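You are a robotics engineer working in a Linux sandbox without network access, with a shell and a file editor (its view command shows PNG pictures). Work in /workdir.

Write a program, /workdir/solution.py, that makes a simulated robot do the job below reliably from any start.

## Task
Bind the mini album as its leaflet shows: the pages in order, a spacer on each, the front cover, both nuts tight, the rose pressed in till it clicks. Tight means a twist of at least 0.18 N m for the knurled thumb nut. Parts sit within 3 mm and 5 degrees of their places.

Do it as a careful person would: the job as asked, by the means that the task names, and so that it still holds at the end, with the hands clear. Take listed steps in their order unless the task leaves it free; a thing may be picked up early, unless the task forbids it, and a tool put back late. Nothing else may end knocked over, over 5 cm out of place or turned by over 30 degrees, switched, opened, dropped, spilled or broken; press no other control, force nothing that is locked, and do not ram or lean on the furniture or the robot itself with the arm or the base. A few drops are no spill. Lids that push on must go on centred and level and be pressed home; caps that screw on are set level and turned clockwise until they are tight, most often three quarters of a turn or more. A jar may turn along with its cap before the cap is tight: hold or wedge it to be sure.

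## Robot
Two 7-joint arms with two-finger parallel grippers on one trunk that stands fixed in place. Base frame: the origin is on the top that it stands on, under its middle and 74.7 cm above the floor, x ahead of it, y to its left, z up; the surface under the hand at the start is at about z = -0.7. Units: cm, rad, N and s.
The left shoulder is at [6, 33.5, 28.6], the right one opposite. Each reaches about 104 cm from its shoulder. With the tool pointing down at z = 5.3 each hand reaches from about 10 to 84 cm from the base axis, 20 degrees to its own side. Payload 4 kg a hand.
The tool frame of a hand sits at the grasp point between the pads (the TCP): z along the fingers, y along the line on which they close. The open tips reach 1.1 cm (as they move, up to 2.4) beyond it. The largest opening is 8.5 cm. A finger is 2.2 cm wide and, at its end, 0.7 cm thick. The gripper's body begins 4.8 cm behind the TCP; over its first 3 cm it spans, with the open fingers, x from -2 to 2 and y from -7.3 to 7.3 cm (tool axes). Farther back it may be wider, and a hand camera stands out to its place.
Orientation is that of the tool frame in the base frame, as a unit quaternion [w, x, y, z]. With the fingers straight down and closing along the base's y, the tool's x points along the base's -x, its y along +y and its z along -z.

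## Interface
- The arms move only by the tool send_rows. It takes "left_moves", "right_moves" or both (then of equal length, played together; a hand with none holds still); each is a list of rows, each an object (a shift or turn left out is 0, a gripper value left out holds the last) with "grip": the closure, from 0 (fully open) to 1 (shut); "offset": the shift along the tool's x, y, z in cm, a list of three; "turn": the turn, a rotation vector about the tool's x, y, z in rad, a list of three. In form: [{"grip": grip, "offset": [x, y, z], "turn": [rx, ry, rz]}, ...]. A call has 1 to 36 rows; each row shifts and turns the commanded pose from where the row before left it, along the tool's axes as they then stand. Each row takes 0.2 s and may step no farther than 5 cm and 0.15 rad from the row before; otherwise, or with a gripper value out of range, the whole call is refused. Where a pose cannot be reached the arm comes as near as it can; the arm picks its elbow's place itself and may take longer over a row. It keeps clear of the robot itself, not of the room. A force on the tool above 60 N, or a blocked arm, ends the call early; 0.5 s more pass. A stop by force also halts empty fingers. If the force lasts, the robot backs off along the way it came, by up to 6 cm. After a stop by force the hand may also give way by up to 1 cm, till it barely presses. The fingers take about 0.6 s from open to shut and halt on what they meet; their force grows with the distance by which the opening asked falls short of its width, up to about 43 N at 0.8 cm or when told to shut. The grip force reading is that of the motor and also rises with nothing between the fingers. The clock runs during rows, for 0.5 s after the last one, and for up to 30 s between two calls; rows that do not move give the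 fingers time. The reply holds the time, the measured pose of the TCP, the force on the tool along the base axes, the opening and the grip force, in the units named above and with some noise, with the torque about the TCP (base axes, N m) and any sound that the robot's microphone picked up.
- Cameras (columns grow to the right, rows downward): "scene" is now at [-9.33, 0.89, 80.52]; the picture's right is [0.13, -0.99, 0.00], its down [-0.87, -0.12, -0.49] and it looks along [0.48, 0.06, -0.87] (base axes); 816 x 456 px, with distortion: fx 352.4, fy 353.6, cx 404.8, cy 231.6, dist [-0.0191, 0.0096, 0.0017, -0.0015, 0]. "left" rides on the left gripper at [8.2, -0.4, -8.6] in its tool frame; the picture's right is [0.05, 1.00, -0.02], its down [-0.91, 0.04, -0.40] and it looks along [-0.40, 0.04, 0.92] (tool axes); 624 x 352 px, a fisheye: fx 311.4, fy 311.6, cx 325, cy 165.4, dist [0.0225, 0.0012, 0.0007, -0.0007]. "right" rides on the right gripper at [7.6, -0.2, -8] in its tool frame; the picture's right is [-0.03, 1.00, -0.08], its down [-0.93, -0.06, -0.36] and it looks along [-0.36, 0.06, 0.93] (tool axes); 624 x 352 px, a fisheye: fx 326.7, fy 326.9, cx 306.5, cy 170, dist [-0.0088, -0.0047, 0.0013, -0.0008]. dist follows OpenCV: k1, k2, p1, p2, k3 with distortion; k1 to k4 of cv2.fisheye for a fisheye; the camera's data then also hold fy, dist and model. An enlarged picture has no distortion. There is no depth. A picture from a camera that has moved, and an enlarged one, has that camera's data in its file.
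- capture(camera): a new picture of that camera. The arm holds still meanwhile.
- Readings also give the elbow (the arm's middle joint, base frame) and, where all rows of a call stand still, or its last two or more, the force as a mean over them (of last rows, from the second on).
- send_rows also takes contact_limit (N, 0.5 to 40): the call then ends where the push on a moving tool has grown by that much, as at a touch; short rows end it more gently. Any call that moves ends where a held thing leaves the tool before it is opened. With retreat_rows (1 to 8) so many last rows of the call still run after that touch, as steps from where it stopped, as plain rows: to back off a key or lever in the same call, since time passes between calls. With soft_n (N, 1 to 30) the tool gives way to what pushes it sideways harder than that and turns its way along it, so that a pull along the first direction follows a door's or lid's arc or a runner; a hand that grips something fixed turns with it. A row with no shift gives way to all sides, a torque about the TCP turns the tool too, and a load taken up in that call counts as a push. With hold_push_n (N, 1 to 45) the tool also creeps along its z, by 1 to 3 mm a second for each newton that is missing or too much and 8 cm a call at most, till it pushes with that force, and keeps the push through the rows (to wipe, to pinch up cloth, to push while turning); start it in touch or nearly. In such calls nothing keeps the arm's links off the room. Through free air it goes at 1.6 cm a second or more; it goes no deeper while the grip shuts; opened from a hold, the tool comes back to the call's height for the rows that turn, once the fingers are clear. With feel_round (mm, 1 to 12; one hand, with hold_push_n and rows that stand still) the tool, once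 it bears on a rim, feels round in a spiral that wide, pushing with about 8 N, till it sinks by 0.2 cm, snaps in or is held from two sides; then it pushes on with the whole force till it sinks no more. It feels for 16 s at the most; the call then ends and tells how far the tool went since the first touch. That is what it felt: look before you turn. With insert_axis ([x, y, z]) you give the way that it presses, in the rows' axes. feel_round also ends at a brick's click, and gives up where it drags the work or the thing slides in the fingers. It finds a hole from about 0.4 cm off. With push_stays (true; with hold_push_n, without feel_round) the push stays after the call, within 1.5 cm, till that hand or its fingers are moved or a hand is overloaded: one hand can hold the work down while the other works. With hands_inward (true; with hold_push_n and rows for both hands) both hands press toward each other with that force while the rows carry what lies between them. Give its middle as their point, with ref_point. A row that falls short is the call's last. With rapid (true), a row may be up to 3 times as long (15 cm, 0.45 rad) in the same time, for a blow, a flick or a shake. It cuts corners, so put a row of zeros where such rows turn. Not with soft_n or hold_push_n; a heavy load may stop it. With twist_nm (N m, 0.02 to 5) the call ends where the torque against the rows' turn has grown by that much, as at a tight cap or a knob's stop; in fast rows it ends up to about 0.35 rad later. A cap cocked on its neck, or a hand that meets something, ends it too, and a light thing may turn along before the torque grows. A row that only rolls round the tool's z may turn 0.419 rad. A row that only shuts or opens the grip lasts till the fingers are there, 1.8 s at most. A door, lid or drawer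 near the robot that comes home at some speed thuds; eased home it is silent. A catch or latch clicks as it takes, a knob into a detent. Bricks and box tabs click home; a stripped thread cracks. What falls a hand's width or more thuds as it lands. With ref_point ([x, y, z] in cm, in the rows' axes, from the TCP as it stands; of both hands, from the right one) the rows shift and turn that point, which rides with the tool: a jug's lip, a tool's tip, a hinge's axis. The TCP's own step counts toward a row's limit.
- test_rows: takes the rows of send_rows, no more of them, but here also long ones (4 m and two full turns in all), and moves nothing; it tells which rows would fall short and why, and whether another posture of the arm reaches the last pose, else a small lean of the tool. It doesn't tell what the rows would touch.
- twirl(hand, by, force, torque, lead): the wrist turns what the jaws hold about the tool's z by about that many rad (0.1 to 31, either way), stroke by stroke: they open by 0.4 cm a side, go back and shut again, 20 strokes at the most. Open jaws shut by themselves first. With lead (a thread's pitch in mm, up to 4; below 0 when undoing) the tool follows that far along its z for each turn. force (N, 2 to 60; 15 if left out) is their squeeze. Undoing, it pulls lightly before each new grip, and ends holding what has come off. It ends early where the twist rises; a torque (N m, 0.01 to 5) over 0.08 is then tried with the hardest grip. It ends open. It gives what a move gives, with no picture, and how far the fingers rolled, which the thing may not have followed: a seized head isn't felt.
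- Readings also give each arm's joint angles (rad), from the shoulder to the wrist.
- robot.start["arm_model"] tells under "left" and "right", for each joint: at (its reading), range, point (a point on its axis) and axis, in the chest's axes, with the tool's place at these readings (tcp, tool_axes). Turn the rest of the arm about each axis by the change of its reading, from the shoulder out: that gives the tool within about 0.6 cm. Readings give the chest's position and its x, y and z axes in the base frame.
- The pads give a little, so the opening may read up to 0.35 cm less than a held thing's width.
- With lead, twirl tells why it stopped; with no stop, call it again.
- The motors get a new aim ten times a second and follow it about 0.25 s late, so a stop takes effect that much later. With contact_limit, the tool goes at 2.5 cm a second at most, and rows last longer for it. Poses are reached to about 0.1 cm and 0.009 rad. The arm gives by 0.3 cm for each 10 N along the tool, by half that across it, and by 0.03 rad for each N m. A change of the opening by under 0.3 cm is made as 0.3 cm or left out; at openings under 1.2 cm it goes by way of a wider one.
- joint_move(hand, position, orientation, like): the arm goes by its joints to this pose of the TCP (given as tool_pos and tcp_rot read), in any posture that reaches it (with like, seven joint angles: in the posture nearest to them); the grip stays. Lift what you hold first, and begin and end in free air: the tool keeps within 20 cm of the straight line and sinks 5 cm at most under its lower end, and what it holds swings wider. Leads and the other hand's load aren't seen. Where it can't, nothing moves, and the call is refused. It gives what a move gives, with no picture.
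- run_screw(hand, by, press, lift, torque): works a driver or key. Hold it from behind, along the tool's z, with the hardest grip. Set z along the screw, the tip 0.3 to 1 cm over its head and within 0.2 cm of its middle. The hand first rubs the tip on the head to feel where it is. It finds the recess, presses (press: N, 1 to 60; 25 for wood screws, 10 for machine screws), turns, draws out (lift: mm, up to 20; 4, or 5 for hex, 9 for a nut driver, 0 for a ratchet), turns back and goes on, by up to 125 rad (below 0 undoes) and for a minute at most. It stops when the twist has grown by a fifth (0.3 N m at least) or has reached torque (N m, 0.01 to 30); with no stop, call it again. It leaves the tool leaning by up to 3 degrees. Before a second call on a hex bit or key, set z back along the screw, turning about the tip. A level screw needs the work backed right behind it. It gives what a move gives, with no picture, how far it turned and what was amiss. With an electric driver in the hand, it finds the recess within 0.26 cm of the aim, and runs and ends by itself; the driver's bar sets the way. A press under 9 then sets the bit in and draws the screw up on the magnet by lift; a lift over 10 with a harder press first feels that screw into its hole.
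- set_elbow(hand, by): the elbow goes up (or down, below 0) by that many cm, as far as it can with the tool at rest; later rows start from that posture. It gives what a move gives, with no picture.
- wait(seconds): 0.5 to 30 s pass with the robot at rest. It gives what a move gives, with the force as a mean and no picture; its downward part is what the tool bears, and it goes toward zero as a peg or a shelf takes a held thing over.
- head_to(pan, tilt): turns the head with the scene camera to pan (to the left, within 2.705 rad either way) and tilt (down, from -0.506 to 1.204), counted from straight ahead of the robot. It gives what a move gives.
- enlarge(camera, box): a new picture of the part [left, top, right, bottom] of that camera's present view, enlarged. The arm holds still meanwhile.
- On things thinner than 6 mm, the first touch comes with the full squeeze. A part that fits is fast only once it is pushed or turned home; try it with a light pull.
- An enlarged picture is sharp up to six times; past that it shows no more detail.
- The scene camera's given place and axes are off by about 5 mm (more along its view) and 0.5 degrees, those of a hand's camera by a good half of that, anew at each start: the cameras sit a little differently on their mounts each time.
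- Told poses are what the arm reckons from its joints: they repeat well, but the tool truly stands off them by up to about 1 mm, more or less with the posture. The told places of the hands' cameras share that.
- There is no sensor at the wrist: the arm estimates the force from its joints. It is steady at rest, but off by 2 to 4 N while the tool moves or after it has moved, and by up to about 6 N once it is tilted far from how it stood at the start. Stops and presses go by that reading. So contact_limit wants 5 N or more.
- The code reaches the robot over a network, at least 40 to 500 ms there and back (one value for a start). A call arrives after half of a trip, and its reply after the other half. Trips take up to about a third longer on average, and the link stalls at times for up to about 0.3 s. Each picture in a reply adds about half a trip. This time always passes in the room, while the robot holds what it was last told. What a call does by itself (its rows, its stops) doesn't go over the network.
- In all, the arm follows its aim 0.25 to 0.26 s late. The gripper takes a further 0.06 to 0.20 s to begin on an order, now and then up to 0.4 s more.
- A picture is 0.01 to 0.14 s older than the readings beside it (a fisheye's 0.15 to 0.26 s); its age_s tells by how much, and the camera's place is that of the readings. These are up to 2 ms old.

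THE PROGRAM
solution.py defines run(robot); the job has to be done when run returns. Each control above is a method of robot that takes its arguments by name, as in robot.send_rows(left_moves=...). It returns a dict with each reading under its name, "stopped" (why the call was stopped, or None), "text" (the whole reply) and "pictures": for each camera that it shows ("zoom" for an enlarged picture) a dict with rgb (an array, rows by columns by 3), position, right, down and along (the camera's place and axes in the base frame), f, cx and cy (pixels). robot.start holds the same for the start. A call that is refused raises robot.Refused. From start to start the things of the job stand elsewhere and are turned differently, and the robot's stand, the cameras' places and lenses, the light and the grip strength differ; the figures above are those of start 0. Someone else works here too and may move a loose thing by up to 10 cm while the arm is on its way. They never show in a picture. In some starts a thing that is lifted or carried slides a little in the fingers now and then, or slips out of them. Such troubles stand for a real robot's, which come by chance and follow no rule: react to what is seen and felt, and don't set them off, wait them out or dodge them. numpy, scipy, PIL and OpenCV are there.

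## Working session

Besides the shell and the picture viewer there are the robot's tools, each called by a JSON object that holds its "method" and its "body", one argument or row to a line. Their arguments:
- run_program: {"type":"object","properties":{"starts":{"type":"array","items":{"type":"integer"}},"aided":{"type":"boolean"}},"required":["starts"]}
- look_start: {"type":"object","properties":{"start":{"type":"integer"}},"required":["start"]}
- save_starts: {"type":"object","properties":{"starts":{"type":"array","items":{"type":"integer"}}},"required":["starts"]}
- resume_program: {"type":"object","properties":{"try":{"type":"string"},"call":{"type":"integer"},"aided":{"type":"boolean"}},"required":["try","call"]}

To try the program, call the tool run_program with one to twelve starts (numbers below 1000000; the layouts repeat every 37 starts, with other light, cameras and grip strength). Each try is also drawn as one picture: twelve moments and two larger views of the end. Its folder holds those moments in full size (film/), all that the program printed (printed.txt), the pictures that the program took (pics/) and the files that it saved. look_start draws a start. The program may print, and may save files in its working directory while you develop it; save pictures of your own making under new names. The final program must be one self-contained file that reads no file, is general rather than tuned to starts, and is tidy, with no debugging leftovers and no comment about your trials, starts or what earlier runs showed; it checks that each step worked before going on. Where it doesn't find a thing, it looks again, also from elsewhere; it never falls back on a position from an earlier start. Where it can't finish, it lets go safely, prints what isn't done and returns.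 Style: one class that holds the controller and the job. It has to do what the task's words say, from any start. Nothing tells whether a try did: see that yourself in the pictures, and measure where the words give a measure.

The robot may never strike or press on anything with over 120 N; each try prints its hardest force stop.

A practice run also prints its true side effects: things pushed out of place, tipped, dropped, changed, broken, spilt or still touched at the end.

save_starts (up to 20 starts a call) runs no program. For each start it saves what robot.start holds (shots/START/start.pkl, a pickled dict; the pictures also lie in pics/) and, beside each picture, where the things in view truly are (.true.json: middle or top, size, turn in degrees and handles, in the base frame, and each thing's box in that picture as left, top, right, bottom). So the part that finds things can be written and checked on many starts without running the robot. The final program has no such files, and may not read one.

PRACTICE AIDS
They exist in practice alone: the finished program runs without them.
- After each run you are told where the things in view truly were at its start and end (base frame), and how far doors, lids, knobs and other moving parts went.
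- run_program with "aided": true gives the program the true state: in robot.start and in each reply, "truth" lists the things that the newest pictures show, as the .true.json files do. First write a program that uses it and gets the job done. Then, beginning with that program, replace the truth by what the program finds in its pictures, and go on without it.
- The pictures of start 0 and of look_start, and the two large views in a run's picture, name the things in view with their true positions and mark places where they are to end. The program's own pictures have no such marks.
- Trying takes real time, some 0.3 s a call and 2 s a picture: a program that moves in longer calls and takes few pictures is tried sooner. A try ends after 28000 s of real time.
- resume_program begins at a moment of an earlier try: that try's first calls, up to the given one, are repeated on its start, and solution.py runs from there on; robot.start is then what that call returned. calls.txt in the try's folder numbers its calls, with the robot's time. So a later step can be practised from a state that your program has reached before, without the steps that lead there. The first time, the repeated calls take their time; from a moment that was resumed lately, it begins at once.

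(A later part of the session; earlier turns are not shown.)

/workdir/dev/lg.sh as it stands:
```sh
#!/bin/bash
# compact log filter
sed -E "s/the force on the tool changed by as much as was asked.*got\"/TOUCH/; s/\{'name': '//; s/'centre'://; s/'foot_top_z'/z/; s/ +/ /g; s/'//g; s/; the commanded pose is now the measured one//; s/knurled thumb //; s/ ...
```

```bash
cd /workdir && python3 dev/odd.py '020_start50' '020_start83' | cut -c1-170 | head -120
```

```text
--- 020_start50
 # 0 red page
 62 104.6 plan 1 left cost 15.2 side 1.57 lean -0.15 shift -0.0 turn 0.00 [-4.49 35.02 1.3 ] [0.006 -0.005 -0.001]
 77 132.5 look_at v21 red page [1.0, 0.22] [0.18 0.49 -0.28] [-0.02 -0.013 -0.008] | album: [0.14 -2.46 8.42] [-0.02 -0.016 -0.009]
 # 2 orange page
 141 223.9 look_at v37 orange page [1.0] [0.17 0.05 0.04] [0.005 0.001 -0.033] | album: [0.16 -3. 8.85] [0.005 0.001 -0.036]
 # 3 spacer
 166 256.9 look_at v44 spacer [0.43] None | album: None
 # 10 front cover
 427 626.2 look_at v109 front cover [0.96] [0.08 -0.02 0.38] [0.068 0.001 -0.004] | album: [0.08 -0.02 5.74] [0.068 0.001 -0.004]
 431 638.5 lower 4.13 short 0.86 [0.7, 1.5, -0.5] err [0. 0. 0.]
 434 641.1 push (6,) {} [0.7, 1.4, -0.8] tips [0.04 -0.05 5.73] False
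 435 642.2 push: press_on (array([0. , 0. , 5.32]), 6) 0.32
 441 652.6 look_at v110 front cover [0.95] [0.08 -0.04 0.4 ] [0.068 0.001 -0.003] | album: [0.08 -0.04 5.76] [0.068 0.001 -0.003]
 445 664.4 lower 4.13 short 0.85 [-0.7, 0.6, 0.3] err [0. 0. 0.]
 448 667.0 push (6,) {} [-1.1, 0.6, 0.4] tips [0.04 -0.01 5.71] False
 449 668.1 push: press_on (array([0. , 0. , 5.32]), 6) 0.31
 455 678.5 look_at v111 front cover [0.95] [0.09 -0.07 0.39] [0.068 0.001 -0.001] | album: [0.09 -0.07 5.75] [0.068 0.001 -0.001]
 459 690.7 lower 4.13 short 0.86 [-1.1, 0.5, 1.0] err [0. 0. 0.]
 462 693.3 push (6,) {} [-1.1, 0.5, 0.3] tips [0.03 -0.03 5.72] False
 463 694.4 push: press_on (array([0. , 0. , 5.32]), 6) 0.32
 469 704.9 look_at v112 front cover [0.95] [0.08 -0.06 0.39] [0.069 0.001 0. ] | album: [0.08 -0.06 5.75] [0.069 0.001 0. ]
 473 716.8 lower 4.13 short 0.84 [1.7, 0.9, 1.3] err [0. 0. 0.]
 476 719.5 push (6,) {} [0.8, 0.6, 1.4] tips [-0.01 0.02 5.7 ] False
 477 720.6 push: press_on (array([0. , 0. , 5.32]), 6) 0.30
 483 731.0 look_at v113 front cover [0.94] [0.09 -0.07 0.38] [0.069 0.001 0. ] | album: [0.09 -0.07 5.74] [0.069 0.001 0. ]
 487 743.1 lower 4.13 short 0.86 [-3.0, -0.5, 2.0] err [0. 0. 0.]
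 489 744.9 push (6,) {} [-3.3, -0.8, 1.7] tips [-0. -0.01 5.72] False
 490 746.0 push: press_on (array([0. , 0. , 5.32]), 6) 0.34
 496 756.5 look_at v114 front cover [0.95] [0.1 -0.07 0.41] [0.069 0. 0.001] | album: [0.1 -0.07 5.77] [0.069 0. 0.001]
 500 768.7 lower 4.13 short 0.87 [-2.1, 1.7, 1.4] err [0. 0. 0.]
 503 771.4 push (6,) {} [-2.2, 1.7, 1.3] tips [0.01 -0.02 5.73] False
 504 772.5 push: press_on (array([0. , 0. , 5.32]), 6) 0.33
 510 783.0 look_at v115 front cover [0.95] [0.09 -0.05 0.4 ] [0.068 -0. 0.001] | album: [0.09 -0.05 5.76] [0.068 -0. 0.001]
 514 794.9 lower 4.13 short 0.84 [-1.0, 1.4, 1.2] err [0. 0. 0.]
 517 797.5 push (6,) {} [-1.2, 1.5, 1.0] tips [0.03 0. 5.7 ] False
 518 798.6 push: press_on (array([0. , 0. , 5.32]), 6) 0.30
 524 809.0 look_at v116 front cover [0.95] [0.08 -0.08 0.39] [0.068 0. 0.001] | album: [0.08 -0.08 5.75] [0.068 0. 0.001]
 528 821.1 lower 4.13 short 0.85 [0.3, 0.6, 2.9] err [0. 0. 0.]
 530 822.9 push (6,) {} [0.3, 0.6, 2.6] tips [-0.01 -0.02 5.71] False
 531 824.0 push: press_on (array([0. , 0. , 5.32]), 6) 0.33
 531 824.0 GIVING UP the front cover doesnt go all the way down
 ( 10 front cover took 240 s)
 531 824.0 ==== checkpoint end 03:46:46 cpu 30
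--- 020_start83
 41 74.1 TROUBLE in call joint_move was refused: it found no way there; nothing moved
 45 79.1 TROUBLE in call joint_move was refused: it found no way there; nothing moved
 # 3 spacer
 193 289.4 look_at v51 spacer [0.7, 0.53] [0.06 -0.07 0.23] [0.011 -0.029 -0.001] | album: [0.06 -0.07 2.26] [0.011 -0.029 -0.001]
 # 5 spacer
 241 357.7 joint_move [stopped (left hand): the held thing left the tool] [1.2, -0.9, -0.6]
 241 357.7 TROUBLE in swing the spacer has slipped out of the fingers
 249 370.9 look_at v65 spacer [1.0] [0.12 -0.08 -0.43] [-0.005 0.005 0.003] | album: [1.02 -14.46 0.45] [-0.005 0.001 -0.014]
 # 7 spacer
 339 492.1 look_at v87 spacer [0.86] [0.01 -0.06 0.07] [-0.007 0.002 0.003] | album: [0.01 -0.06 4.13] [-0.007 0.002 0.003]
 # 10 front cover
 434 623.5 lower 0.66 short 0.36 [1.6, -0.4, 1.5] err [0. 0. 0.]
 443 633.6 catch: threaded at try 2
 # 11 setting on the first nut
 464 663.0 joint_move [heard: thud, stopped (left hand): the held thing left the tool] [1.5, -1.6, -0.6]
 464 663.0 TROUBLE in swing the nut has slipped out of the fingers
 472 674.5 look_at v118 nut [0.67] None | album: None
 478 684.4 look_at v120 nut [0.8] [0.34 -0.17 -0.76] [-0.001 0.001 -0. ] | album: [-0.17 -45.77 0.89] [-0.003 -0.004 0.001]
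 ( 11 setting on the first nut took 76 s)
 # 12 tightening the first nut
 533 805.7 is_tight True 0.06
 # 13 setting on the second nut
 545 823.0 look_at v130 nut [0.64] None | album: None
 566 847.5 fit v136 POSTS 0.21 [0.01 0.03 -0. ] [-0. -0. 0.]
 568 848.9 fit v137 POSTS 0.28 [0.01 0.05 -0. ] [-0. -0. 0.]
 568 848.9 fit v137 POSTS 0.56 [0.07 0.1 -0. ] [-0. -0. 0.001]
 581 863.9 look_at v140 nut [0.8] [0.57 0.02 0.17] [-0.002 0.006 0. ] | album: [3.86 0.02 7.25] [-0.002 0.006 0. ]
 # 14 tightening the second nut
 591 888.4 send_rows [stopped in row 6 (right hand): the held thing left the tool] [-1.6, -0.6, 1.3]
 611 985.1 TROUBLE in is_tight the fingers dont find the nut
 616 990.1 look_at v142 nut [] None | album: None
 616 990.1 inspect nut None [(album, [29.5, 25.7, 7.1], 69.0, [5.9, 8.3], 4), (knurl, [30.7, 19.5, 7.0], 148.0, [6.3, 7.6], 4)]
 621 995.9 look_at v143 nut [] None | album: None
 621 995.9 inspect nut None [(album, [29.5, 25.7, 7.1], 69.0, [5.9, 8.3], 4), (knurl, [30.7, 19.5, 7.0], 148.0, [6.3, 7.6], 4)]
 626 1001.5 look_at v144 nut [] None | album: None
 626 1001.5 inspect nut None [(album, [29.5, 25.7, 7.1], 69.0, [5.9, 8.3], 4), (knurl, [30.7, 19.5, 7.0], 148.0, [6.3, 7.6], 4)]
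 631 1007.2 look_at v145 nut [] None | album: None
 631 1007.2 inspect nut None [(album, [29.5, 25.7, 7.1], 69.0, [5.9, 8.3], 4), (knurl, [30.7, 19.5, 7.0], 148.0, [6.3, 7.6], 4)]
 636 1012.8 look_at v146 nut [] None | album: None
 636 1012.8 inspect nut None [(album, [29.5, 25.7, 7.1], 69.0, [5.9, 8.3], 4), (knurl, [30.7, 19.5, 7.0], 148.0, [6.3, 7.6], 4)]
 641 1018.6 look_at v147 nut [] None | album: None
 641 1018.6 inspect nut None [(album, [29.5, 25.7, 7.1], 69.0, [5.9, 8.3], 4), (knurl, [30.7, 19.5, 7.0], 148.0, [6.3, 7.6], 4)]
 646 1024.3 look_at v148 nut [] None | album: None
 646 1024.3 inspect nut None [(album, [29.5, 25.7, 7.1], 69.0, [5.9, 8.3], 4), (knurl, [30.7, 19.5, 7.0], 148.0, [6.3, 7.6], 4)]
 646 1024.3 GIVING UP the right arm has no free way
 ( 14 tightening the second nut took 160 s)
 646 1024.3 ==== checkpoint end 04:00:43 cpu 56
```

View /workdir/runs/020_start83/film.png

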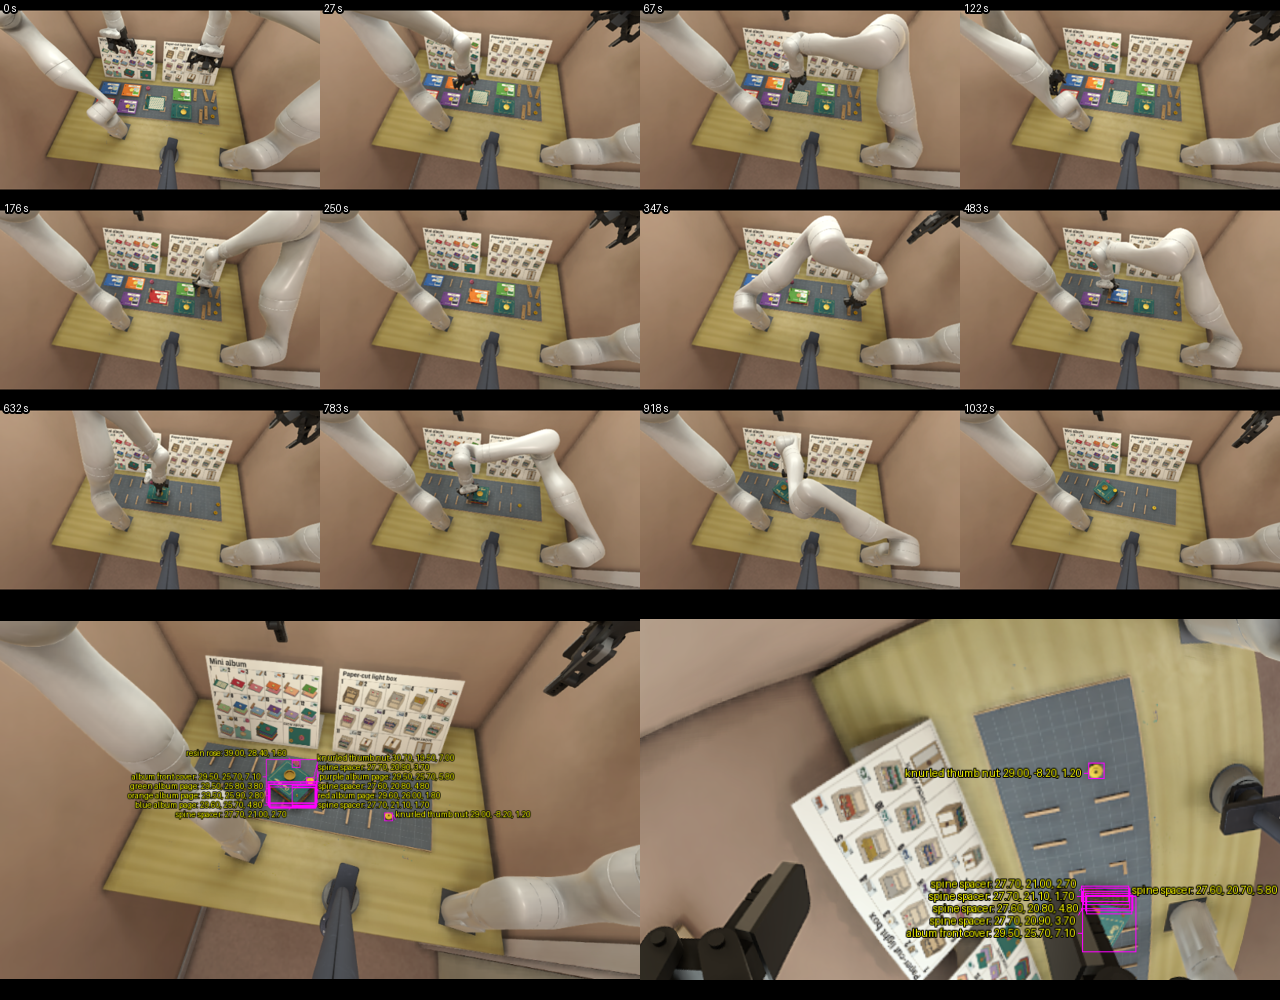

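```bash
cd /workdir && sed -n '/checkpoint 10 /,/checkpoint 13 /p' runs/020_start83/log.txt | grep -v "stopped in row.*changed by as much" | sed -n '6,200p' | dev/lg.sh 175
```

```text
 419 605.9 shut 3.56 97.0 [1.4, -1.0, -0.4]
 423 611.4 look_at v107 front cover [0.82, 0.82] [0. -0.03 -0.02] [0.008 0.007 -0.001] | album: [-0.05 -3.03 8.69] [0.012 0.008 -0.001]
 425 612.9 fit v108 POSTS 0.97 [0. -0.08 0.05] [0. 0. -0.]
 428 615.7 look_at v109 front cover [0.84, 0.84] [0.04 0.06 0.02] [0. 0. 0.] | album: [0.02 0.05 7.96] [0.003 0.001 -0. ]
 429 616.9 lined up [-0.01 0.01 0.42] [0.003 0.001 -0. ]
 430 618.8 lower 1.05 short 0.00 [2.0, -0.4, -0.6] err [-0.045 -0.023 0.019]
 432 619.9 look_at v110 front cover [0.83, 0.82] [-0.02 -0.03 -0.04] [-0.002 0.001 0. ] | album: [-0.07 -0.04 6.03] [0.001 0.001 -0. ]
 434 623.5 lower 0.66 short 0.36 [1.6, -0.4, 1.5] err [0. 0. 0.]
 437 625.8 look_at v111 front cover [0.84, 0.84] [-0.01 0.02 -0.02] [0.003 0.002 -0.001] | album: [0.05 0. 7.94] [-0.002 0.003 -0.003]
 438 627.0 lined up [0.12 -0.04 0.38] [-0.002 0.001 -0.003]
 439 628.9 lower 1.05 short 0.00 [1.5, -0.7, -0.5] err [0.056 0.014 0.056]
 441 630.0 look_at v112 front cover [0.82, 0.83] [-0.01 -0.03 -0. ] [-0.002 0. 0.001] | album: [0.06 -0.05 6.03] [-0.011 0.003 -0.001]
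 443 633.6 lower 0.66 short 0.00 [1.4, -1.3, 6.5] err [0.066 -0.036 0.28 ]
 443 633.6 catch: threaded at try 2
 448 638.4 look_at v113 front cover [0.85] [0.03 -0.05 0.16] [0.041 0.006 0.001] | album: [0.03 -0.05 5.56] [0.041 0.006 0.001]
 448 638.4 ==== checkpoint 11 setting on the first nut 03:41:30 cpu 35
 450 642.7 plan 2 left cost 3.3 side 0.79 lean 0.00 shift -0.0 turn 0.00 [-6.79 -43.61 1.73] [-0.004 -0.005 0.003]
 455 650.1 look_at v115 nut [0.89] [0.47 -0.28 -0.91] [-0.001 0.001 -0. ] | album: [-6.32 -43.89 0.82] [-0.005 -0.004 0.002]
 459 654.2 look_at v116 nut [0.9] [-0. -0.05 -0.08] [0.001 0.002 -0. ] | album: [-6.32 -43.94 0.75] [-0.004 -0.002 0.002]
 461 657.3 lower 1.20 short 0.00 [0.9, -2.0, -0.2] err [0.008 0.01 0.036]
 462 658.6 shut 2.4 96.7 [1.3, -1.8, -0.5]
 464 663.0 joint_move [heard: thud, stopped (left hand): the held thing left the tool] [1.5, -1.6, -0.6]
 464 663.0 TROUBLE in swing the nut has slipped out of the fingers
 468 668.1 plan 2 left cost 2.5 side 0.79 lean 0.00 shift -0.0 turn 0.00 [-3.06 -33.38 1.65] [-0.002 -0.004 0.003]
 472 674.5 look_at v118 nut [0.67] None | album: None
 474 677.8 plan 1 right cost 3.0 side 2.36 lean 0.00 shift -0.0 turn 0.00 [-0.51 -45.6 1.65] [-0.002 -0.005 0.001]
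 478 684.4 look_at v120 nut [0.8] [0.34 -0.17 -0.76] [-0.001 0.001 -0. ] | album: [-0.17 -45.77 0.89] [-0.003 -0.004 0.001]
 482 688.6 look_at v121 nut [0.94] [0.02 -0.04 -0.07] [0. -0.001 -0. ] | album: [-0.15 -45.81 0.81] [-0.003 -0.005 0.001]
 484 691.8 lower 1.20 short 0.00 [0.3, -0.3, 0.8] err [-0.027 0.014 -0.031]
 485 693.0 shut 2.44 96.4 [0.3, -0.4, 1.2]
 489 699.8 look_at v122 nut [0.95] [0.05 -0.05 0. ] [-0.005 -0.002 0. ] | album: [-1.12 -2.16 9.79] [-0.005 -0.002 0.003]
 491 701.2 fit v123 POSTS 0.75 [0.01 0.03 0. ] [0. 0. -0.]
 494 704.0 look_at v124 nut [0.96] [-0.02 -0.02 -0.01] [0.003 0.005 0. ] | album: [-3.3 0.01 8.75] [0.005 0.004 0.005]
 495 705.1 lined up [-0.02 0.02 0.37] [-0.003 0.001 -0.004]
 496 707.0 lower 1.05 short 0.00 [0.3, -1.1, 3.0] err [-0.043 0.034 0.099]
 498 708.1 look_at v125 nut [0.95, 0.49] [0.03 0. 0. ] [-0.002 -0.002 -0. ] | album: [-3.28 0.04 6.94] [-0.003 -0.002 -0.004]
 499 709.2 lower 0.02 short 0.00 [0.4, -0.4, 3.4] err [-0.033 0.044 0.119]
 504 713.9 look_at v126 nut [0.92] [-0.01 0.07 -0.12] [-0.001 -0.002 0. ] | album: [-3.29 0.07 6.96] [-0.001 -0.002 0. ]
 504 713.9 inspect nut [-0.01 0.07 -0.12] [-0.001 -0.002 0. ] [(album, [30.1, 17.1, 6.6], -81.0, [5.8, 7.4], 2), (knurl, [26.0, 21.9, 7.4], 19.0, [6.8, 7.9], 0)]
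 504 713.9 ==== checkpoint 12 tightening the first nut 03:43:06 cpu 38
 507 716.1 look_at v127 nut [0.93] [-0.01 0.07 0.41] [-0.001 -0.003 0. ] | album: [-3.29 0.07 6.93] [-0.001 -0.003 0. ]
 507 716.1 inspect nut [-0.01 0.07 0.41] [-0.001 -0.003 0. ] [(album, [30.1, 17.1, 6.6], -81.0, [5.8, 7.4], 2), (knurl, [26.0, 21.9, 7.4], 19.0, [6.8, 7.9], 0)]
 510 724.7 lower 3.17 short 0.00 [0.3, 0.1, 0.9] err [-0.005 -0.001 -0.04 ]
 511 727.7 roll 3.3 -2.50 -> -2.50 q7 1.87 q3 -1.19 w 3.32 0.0 F [-0.4, -0.1, -0.2] Tz 0.05 tips [-3.24 0.01 5.83] room 4.3
 512 732.9 roll 2.1 5.00 -> 5.00 q7 -1.95 q3 0.98 w 2.44 20.7 F [-0.8, 1.1, 0.4] Tz 0.14 tips [-3.33 0.01 5.74] room -6.1
 513 738.0 roll 3.3 -5.00 -> -5.00 q7 1.88 q3 -1.16 w 3.32 0.1 F [-0.6, 0.4, 1.0] Tz 0.15 tips [-3.21 -0. 5.93] room 4.4
 514 743.1 roll 2.1 5.00 -> 5.00 q7 -1.90 q3 1.09 w 2.44 20.9 F [-1.8, -0.8, 1.1] Tz 0.01 tips [-3.33 0.05 5.79] room -7.1
 515 748.4 roll 3.3 -5.00 -> -5.00 q7 1.99 q3 -0.93 w 3.36 0.0 F [0.3, -0.2, 1.2] Tz 0.18 tips [-3.3 -0.01 5.86] room 4.3
 516 753.6 roll 2.1 5.00 -> 5.00 q7 -1.94 q3 1.00 w 2.44 19.2 F [-1.8, 1.3, -0.1] Tz 0.04 tips [-3.31 0.06 5.78] room -5.9
 517 759.0 roll 3.3 -5.00 -> -5.00 q7 1.95 q3 -1.02 w 3.36 0.0 F [-0.5, 0.0, 1.2] Tz 0.17 tips [-3.31 -0.02 5.83] room 4.3
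 518 764.1 roll 2.1 5.00 -> 5.00 q7 -1.87 q3 1.18 w 2.4 18.4 F [0.4, 3.0, 0.0] Tz 0.29 tips [-3.32 0.06 5.83] room -7.9
 519 769.2 roll 3.3 -5.00 -> -5.00 q7 1.91 q3 -1.11 w 3.32 0.1 F [-0.6, 0.4, 0.2] Tz 0.23 tips [-3.26 -0.01 5.92] room 4.4
 520 774.4 roll 2.1 5.00 -> 5.00 q7 -1.90 q3 1.09 w 2.4 18.8 F [-1.3, 2.3, 0.6] Tz 0.21 tips [-3.32 0.08 5.8 ] room -7.1
 522 776.9 roll 0.0 0.03 -> 0.03 q7 -1.92 q3 1.09 w 2.4 96.6 F [-0.6, 0.5, 0.0] Tz 0.25 tips [-3.27 0.01 5.78] room -7.1
 523 778.1 is_tight False 0.21
 524 783.1 roll 3.3 -5.00 -> -5.00 q7 1.85 q3 -1.18 w 3.32 0.1 F [0.0, 0.1, 1.2] Tz 0.22 tips [-3.23 0.01 5.87] room 4.3
 525 788.3 roll 2.1 5.00 -> 5.00 q7 -1.96 q3 1.01 w 2.32 14.2 F [-1.4, 0.6, 0.1] Tz 0.21 tips [-3.29 0.07 5.8 ] room -6.0
 527 791.0 roll 0.0 0.03 -> 0.03 q7 -1.98 q3 1.01 w 2.32 96.8 F [-1.1, -0.6, 0.1] Tz 0.21 tips [-3.29 -0.01 5.79] room -6.1
 528 792.0 is_tight False 0.14
 529 797.0 roll 3.3 -5.00 -> -5.00 q7 1.91 q3 -0.98 w 3.28 0.2 F [-0.9, -0.9, 0.7] Tz 0.08 tips [-3.26 0.02 5.79] room 4.3
 530 802.2 roll 2.1 5.00 -> 5.00 q7 -1.96 q3 1.07 w 2.32 18.0 F [-0.5, -1.8, 2.3] Tz 0.19 tips [-3.26 -0.03 5.88] room -6.9
 532 804.6 roll 0.0 0.03 -> 0.03 q7 -1.96 q3 1.07 w 2.32 96.4 F [0.0, -0.8, 0.9] Tz 0.94 tips [-3.24 0.02 5.81] room -6.9
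 533 805.7 is_tight True 0.06
 535 809.4 roll 3.3 -2.50 -> -2.50 q7 -0.53 q3 -0.87 w 3.28 0.0 F [-0.6, -0.4, -0.3] Tz 0.05 tips [-3.22 -0.03 9.07] room 7.3
 538 811.9 look_at v128 nut [0.9, 0.3] [0.01 0.08 0. ] [-0.001 0. 0. ] | album: [-3.27 0.08 6.53] [-0.001 0. 0. ]
 538 811.9 inspect nut [0.01 0.08 0. ] [-0.001 0. 0. ] [(album, [30.0, 17.2, 6.6], -82.0, [5.9, 7.4], 1), (knurl, [26.0, 22.0, 6.9], -3.0, [6.3, 7.5], 0)]
 538 811.9 ==== checkpoint 13 setting on the second nut 03:50:17 cpu 38
```

```bash
cd /workdir && sed -n '/checkpoint 12 /,/checkpoint 13 /p' runs/020_start75/log.txt | dev/lg.sh 165; echo;  sed -n '/checkpoint 12 /,$p' runs/020_start56/log.txt | grep -E "roll|tight|checkp|inspect" | sed 's/q7.*w / w /' | dev/lg.sh 150
```

```text
 535 870.9 ==== checkpoint 12 tightening the first nut 03:44:54 cpu 45
 538 873.5 look_at v140 nut [0.84] [-0.04 0.01 0.5 ] [0.001 -0.001 0. ] | album: [-3.37 0.01 7.11] [0.001 -0.001 0. ]
 538 873.5 inspect nut [-0.04 0.01 0.5 ] [0.001 -0.001 0. ] [(album, [29.7, -19.5, 6.0], -102.0, [5.2, 6.8], 2), (knurl, [27.6, -13.6, 6.8], 52.0, [6.3, 7.4], 0)]
 541 886.8 lower 3.08 short 0.00 [-2.1, 0.1, -1.8] err [-0.019 -0.015 -0.005]
 542 889.7 roll 3.4 -2.50 -> -2.50 q7 1.51 q3 -1.10 w 3.37 0.0 F [-2.9, -1.3, 0.0] Tz 0.02 tips [-3.33 0.05 5.93] room 4.4
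 543 894.9 roll 2.2 5.00 -> 5.00 q7 -1.87 q3 0.74 w 2.44 22.4 F [-2.7, 1.3, -0.6] Tz -0.14 tips [-3.35 -0. 5.86] room 4.2
 544 899.8 roll 3.4 -5.00 -> -5.00 q7 1.38 q3 -1.25 w 3.44 0.1 F [-4.0, 0.6, -1.0] Tz -0.19 tips [-3.33 0.07 5.94] room 4.4
 545 904.7 roll 2.2 5.00 -> 5.00 q7 -1.74 q3 0.89 w 2.37 15.5 F [-1.5, -0.4, -0.9] Tz -0.03 tips [-3.37 0.02 5.83] room 4.2
 546 909.5 roll 3.4 -5.00 -> -5.00 q7 1.29 q3 -1.37 w 3.4 0.1 F [-4.6, 0.1, 0.4] Tz -0.2 tips [-3.29 0.11 5.96] room 4.4
 547 914.7 roll 2.2 5.00 -> 5.00 q7 -1.79 q3 0.82 w 2.37 16.7 F [-2.4, -0.7, -0.1] Tz -0.16 tips [-3.34 0. 5.85] room 4.2
 548 919.8 roll 3.4 -5.00 -> -5.00 q7 1.31 q3 -1.35 w 3.4 0.1 F [-3.4, 0.7, -0.1] Tz -0.05 tips [-3.34 -0. 5.93] room 4.3
 549 924.9 roll 2.2 5.00 -> 5.00 q7 -1.68 q3 0.96 w 2.37 17.9 F [-2.8, 1.1, -0.1] Tz -0.11 tips [-3.42 0.03 5.86] room 3.4
 550 929.6 roll 3.4 -5.00 -> -5.00 q7 1.34 q3 -1.31 w 3.4 0.0 F [-2.5, -0.2, 0.8] Tz -0.12 tips [-3.3 0.01 5.95] room 4.4
 551 934.4 roll 2.2 5.00 -> 5.00 q7 -1.73 q3 0.90 w 2.37 18.0 F [-4.2, 0.9, -1.3] Tz -0.14 tips [-3.31 -0.01 5.85] room 4.2
 552 939.6 roll 3.4 -5.00 -> -5.00 q7 1.33 q3 -1.30 w 3.4 0.0 F [-3.3, -0.5, -1.0] Tz -0.13 tips [-3.31 -0.04 5.93] room 4.4
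 553 944.9 roll 2.2 5.00 -> 5.00 q7 -1.75 q3 0.88 w 2.37 17.8 F [-3.9, 0.7, -1.6] Tz -0.02 tips [-3.36 -0.01 5.85] room 4.2
 554 949.8 roll 3.4 -5.00 -> -5.00 q7 1.41 q3 -1.22 w 3.4 0.0 F [-4.0, -0.1, -1.1] Tz -0.09 tips [-3.25 0.01 5.97] room 4.4
 555 954.6 roll 2.2 5.00 -> 5.00 q7 -1.85 q3 0.75 w 2.37 17.9 F [-0.9, 0.2, 0.4] Tz 0.05 tips [-3.37 0.02 5.86] room 4.2
 557 957.4 roll 0.0 0.03 -> 0.03 q7 -1.88 q3 0.76 w 2.41 65.8 F [-4.2, 0.2, 0.2] Tz 0.04 tips [-3.35 0.03 5.87] room 4.2
 558 958.6 is_tight False -0.05
 559 963.3 roll 3.4 -5.00 -> -5.00 q7 1.27 q3 -1.35 w 3.37 0.0 F [-3.7, 1.3, -1.3] Tz -0.12 tips [-3.3 -0.02 5.96] room 4.4
 560 968.7 roll 2.2 5.00 -> 5.00 q7 -1.74 q3 0.94 w 2.41 19.2 F [-3.8, 0.4, -0.4] Tz -0.11 tips [-3.33 0.03 5.96] room 4.0
 562 971.5 roll 0.0 0.03 -> 0.03 q7 -1.76 q3 0.94 w 2.41 65.0 F [-4.5, -0.2, 3.6] Tz -0.19 tips [-3.34 0.05 5.95] room 3.9
 563 972.8 is_tight False -0.12
 564 977.6 roll 3.4 -5.00 -> -5.00 q7 1.36 q3 -1.21 w 3.37 0.0 F [-3.0, 0.9, -1.0] Tz 0.01 tips [-3.33 0.08 5.94] room 4.4
 565 982.5 roll 2.2 5.00 -> 5.00 q7 -1.89 q3 0.80 w 2.41 20.2 F [-3.4, -0.2, -1.4] Tz -0.02 tips [-3.33 -0.01 5.92] room 4.3
 567 985.3 roll 0.0 0.03 -> 0.03 q7 -1.90 q3 0.80 w 2.37 65.9 F [-2.5, 0.7, -0.7] Tz -0.01 tips [-3.33 -0.02 5.92] room 4.3
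 569 988.0 roll 0.0 0.04 -> 0.04 q7 -1.93 q3 0.81 w 2.37 65.6 F [-0.8, -0.3, -0.6] Tz 0.02 tips [-3.33 -0.01 5.92] room 4.3
 571 990.8 roll 0.0 0.04 -> 0.04 q7 -1.95 q3 0.82 w 2.37 66.0 F [-1.1, -0.4, -1.6] Tz 0.24 tips [-3.33 0.01 5.92] room 4.3
 572 992.0 is_tight True -0.16
 574 996.0 roll 3.4 -2.50 -> -2.50 q7 -0.75 q3 -0.87 w 3.33 0.1 F [-3.7, 1.6, 0.3] Tz -0.22 tips [-3.31 0.02 9.1 ] room 7.3
 577 998.7 look_at v141 nut [0.93] [-0.03 0.03 -0.01] [0. 0.001 -0. ] | album: [-3.36 0.03 6.61] [0. 0.001 -0. ]
 577 998.7 inspect nut [-0.03 0.03 -0.01] [0. 0.001 -0. ] [(album, [29.7, -19.6, 6.0], -103.0, [5.3, 6.8], 1), (knurl, [27.6, -13.7, 6.3], 106.0, [5.7, 6.9], 0)]
 577 998.7 ==== checkpoint 13 setting on the second nut 03:54:59 cpu 46

 452 624.5 ==== checkpoint 12 tightening the first nut 03:40:21 cpu 31
 455 626.7 inspect nut [0.06 0.03 0.43] [-0.001 0.001 -0. ] [(album, [32.9, 6.3, 6.3], -100.0, [5.4, 7.1], 2), (knurl, [30.6, 12.0, 7.0], -31.0, [6.5,
 459 638.0 roll 3.3 -2.50 -> -2.50 w 3.33 0.0 F [0.0, 0.1, -0.5] Tz -0.08 tips [-3.22 0. 5.79] room 4.4
 460 643.3 roll 2.1 5.00 -> 5.00 w 2.35 15.9 F [1.8, -0.3, -1.4] Tz -0.02 tips [-3.17 0.02 5.69] room 4.2
 461 647.9 roll 3.3 -5.00 -> -5.00 w 3.35 0.1 F [-0.2, 0.3, -0.5] Tz 0.01 tips [-3.23 -0.08 5.77] room -2.2
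 462 653.0 roll 2.1 5.00 -> 5.00 w 2.27 15.5 F [-0.3, -0.1, 1.2] Tz -0.05 tips [-3.21 -0.03 5.74] room 4.3
 463 657.8 roll 3.3 -5.00 -> -5.00 w 3.33 0.2 F [0.3, 0.2, -1.3] Tz -0.04 tips [-3.23 0.01 5.82] room -3.9
 464 662.5 roll 2.1 5.00 -> 5.00 w 2.27 15.4 F [-1.0, 0.2, 0.4] Tz -0.11 tips [-3.23 -0.05 5.76] room 4.3
 465 667.3 roll 3.3 -5.00 -> -5.00 w 3.35 0.0 F [1.3, -0.1, -0.5] Tz -0.08 tips [-3.23 -0.03 5.77] room -3.7
 466 672.1 roll 2.1 5.00 -> 5.00 w 2.27 16.3 F [-0.7, 0.6, 0.4] Tz -0.06 tips [-3.2 -0. 5.76] room 4.3
 467 676.8 roll 3.3 -5.00 -> -5.00 w 3.35 0.1 F [0.0, -0.5, -0.6] Tz 0.16 tips [-3.27 -0.05 5.79] room -3.6
 468 681.6 roll 2.1 5.00 -> 5.00 w 2.33 16.0 F [0.7, 2.9, -0.7] Tz 0.0 tips [-3.17 -0. 5.74] room 4.3
 469 686.4 roll 3.3 -5.00 -> -5.00 w 3.35 0.1 F [0.8, -0.1, 0.1] Tz 0.02 tips [-3.2 -0. 5.8] room -4.0
 470 691.6 roll 2.1 5.00 -> 5.00 w 2.33 15.8 F [0.4, 1.5, 0.6] Tz 0.04 tips [-3.21 -0. 5.66] room 4.2
 472 694.0 roll 0.0 0.03 -> 0.03 w 2.33 52.6 F [0.2, -0.4, -1.7] Tz 0.09 tips [-3.22 0.01 5.69] room 4.3
 473 695.1 is_tight False 0.02
 474 699.4 roll 3.3 -5.00 -> -5.00 w 3.33 0.1 F [-0.1, -0.9, -0.4] Tz -0.03 tips [-3.23 -0.06 5.8 ] room -4.3
 475 704.2 roll 2.1 5.00 -> 5.00 w 2.4 17.6 F [-0.5, 0.7, 2.1] Tz -0.13 tips [-3.27 0.04 5.88] room 4.4
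 477 706.7 roll 0.0 0.03 -> 0.03 w 2.4 52.6 F [0.3, -0.7, -0.9] Tz 0.41 tips [-3.25 0.03 5.79] room 4.3
 478 707.7 is_tight True 0.04
 480 711.3 roll 3.3 -2.50 -> -2.50 w 3.27 0.1 F [0.5, -0.3, -1.1] Tz -0.06 tips [-3.29 -0.02 9.13] room 7.4
 483 713.7 inspect nut [0.07 0.01 -0.06] [0.001 0.002 0. ] [(album, [32.8, 6.3, 6.3], -100.0, [5.6, 7.0], 2), (knurl, [30.6, 12.0, 6.5], -28.0, [6.0, 
 483 713.7 ==== checkpoint 13 setting on the second nut 03:47:24 cpu 31
 516 758.6 inspect nut [0.01 0.01 -0.12] [-0.001 0.001 -0. ] [(album, [32.9, 6.3, 6.3], -100.0, [5.6, 7.0], 2), (knurl, [30.6, 12.0, 6.5], -28.0, [6.0
 516 758.6 ==== checkpoint 14 tightening the second nut 03:48:48 cpu 33
 519 760.8 inspect nut [0.01 0.01 0.43] [-0.001 0.002 -0. ] [(album, [32.9, 6.3, 6.3], -100.0, [5.6, 7.0], 2), (knurl, [30.6, 12.0, 6.5], -28.0, [6.0,
 523 771.6 roll 3.3 -2.50 -> -2.50 w 3.35 0.0 F [1.0, 0.1, -1.1] Tz -0.03 tips [3.29 -0.01 5.83] room 4.4
 524 776.5 roll 2.1 5.00 -> 5.00 w 2.27 15.6 F [0.5, 3.1, -1.7] Tz 0.08 tips [3.26 0.03 5.7 ] room 4.3
 525 781.1 roll 3.3 -5.00 -> -5.00 w 3.33 0.1 F [1.1, -0.1, -0.1] Tz -0.04 tips [3.21 -0.03 5.78] room 0.1
 526 786.3 roll 2.1 5.00 -> 5.00 w 2.27 16.4 F [0.5, 1.6, -0.8] Tz -0.01 tips [3.26 0.03 5.69] room 4.3
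 527 791.0 roll 3.3 -5.00 -> -5.00 w 3.33 0.1 F [0.6, 0.0, 0.1] Tz -0.06 tips [3.28 -0.09 5.77] room 1.2
 528 795.8 roll 2.1 5.00 -> 5.00 w 2.27 15.4 F [-1.5, 2.0, -1.0] Tz -0.05 tips [3.29 0.03 5.74] room 4.3
 529 800.5 roll 3.3 -5.00 -> -5.00 w 3.35 0.1 F [0.3, 1.0, -0.4] Tz 0.07 tips [3.27 0.01 5.83] room 0.1
 530 805.3 roll 2.1 5.00 -> 5.00 w 2.27 15.8 F [0.4, 1.5, -0.4] Tz -0.12 tips [3.26 0.05 5.72] room 4.3
 531 810.1 roll 3.3 -5.00 -> -5.00 w 3.35 0.2 F [1.5, 0.3, -0.8] Tz -0.01 tips [3.26 -0.04 5.81] room 1.4
 532 815.0 roll 2.1 5.00 -> 5.00 w 2.33 15.2 F [0.3, 0.3, -0.4] Tz 0.01 tips [3.3 0.05 5.7 ] room 4.3
 533 819.7 roll 3.3 -5.00 -> -5.00 w 3.35 0.1 F [-0.1, -0.3, -2.1] Tz 0.03 tips [3.27 -0.01 5.82] room -0.0
 534 824.4 roll 2.1 5.00 -> 5.00 w 2.33 15.5 F [0.7, 1.8, -0.3] Tz -0.03 tips [3.27 0. 5.79] room 4.3
 536 826.9 roll 0.0 0.03 -> 0.03 w 2.33 52.6 F [0.1, 0.6, 0.8] Tz 0.03 tips [3.28 0.03 5.77] room 4.3
 537 827.9 is_tight False -0.02
 538 832.4 roll 3.3 -5.00 -> -5.00 w 3.27 0.1 F [-0.4, -0.1, 0.3] Tz 0.02 tips [3.26 -0.08 5.78] room 0.6
 539 837.1 roll 2.1 5.00 -> 5.00 w 2.33 17.6 F [-3.4, 1.0, 1.7] Tz 0.15 tips [3.23 0.05 5.84] room 4.4
 541 839.4 roll 0.0 0.03 -> 0.03 w 2.35 53.0 F [0.9, -0.2, -1.1] Tz 0.62 tips [3.26 0.03 5.74] room 4.3
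 542 840.4 is_tight True 0.04
 544 844.1 roll 3.3 -2.50 -> -2.50 w 3.33 0.1 F [-0.3, 1.4, -1.7] Tz -0.03 tips [3.25 -0.04 9.12] room 7.4
 547 846.5 inspect nut [0. 0. -0.07] [0.001 0.002 -0. ] [(album, [32.9, 6.3, 6.2], -100.0, [5.7, 6.8], 0), (knurl, [30.6, 12.0, 6.5], -27.0, [6.0, 7.1
 547 846.5 ==== checkpoint 15 trying the first nut again 03:56:26 cpu 34
 552 858.0 inspect nut [0.05 0.07 -0.02] [-0.001 0.001 -0. ] [(album, [32.9, 6.3, 6.2], -100.0, [5.7, 6.8], 0), (knurl, [30.6, 12.0, 6.5], -27.0, [6.0
 557 871.4 roll 0.0 0.03 -> 0.03 w 2.4 53.4 F [3.0, 0.7, -0.5] Tz 0.31 tips [-3.17 0.04 5.77] room 4.4
 559 874.1 roll 0.0 0.04 -> 0.04 w 2.4 52.2 F [2.1, 2.6, 0.6] Tz 0.4 tips [-3.21 0.08 5.79] room 4.4
 560 875.1 is_tight True -0.04
 562 877.2 roll 3.3 -0.00 -> -0.00 w 3.27 0.1 F [-0.1, 0.7, -1.2] Tz -0.06 tips [-3.24 -0.04 9.01] room 7.3
 565 879.9 inspect nut [-0.02 0.07 -0.08] [0.001 0.002 0. ] [(album, [32.9, 6.3, 6.2], -100.0, [5.7, 6.8], 0), (knurl, [30.6, 12.0, 6.5], -28.0, [6.0,
 565 879.9 ==== checkpoint 16 trying the second nut again 03:57:18 cpu 34
 569 889.0 inspect nut [0.03 0.02 0. ] [-0.001 -0.001 0. ] [(album, [32.9, 6.3, 6.2], -100.0, [5.7, 6.8], 0), (knurl, [30.6, 12.0, 6.5], -28.0, [6.0, 
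 574 902.0 roll 0.0 0.03 -> 0.03 w 2.33 52.9 F [1.0, -0.5, 0.4] Tz 0.57 tips [3.25 0.04 5.79] room 4.4
 575 903.1 is_tight True 0.08
 577 905.1 roll 3.3 -0.00 -> -0.00 w 3.33 0.3 F [0.5, 0.7, -0.6] Tz -0.02 tips [3.24 -0.04 9.05] room 7.4
 580 907.5 inspect nut [0.01 -0.01 -0.04] [0.001 0.002 -0. ] [(album, [32.9, 6.3, 6.2], -100.0, [5.7, 6.8], 0), (knurl, [30.6, 12.0, 6.5], -28.0, [6.0
 580 907.5 ==== checkpoint 17 pressing in the rose 03:57:58 cpu 34
 613 950.8 inspect rose [-0.15 -0.14 0.17] [-0.001 -0.002 -0. ] [(album, [32.9, 6.2, 6.2], -100.0, [5.7, 6.8], 0), (knurl, [30.6, 12.0, 6.5], -27.0, [
 613 950.8 ==== checkpoint end 04:00:22 cpu 35
```

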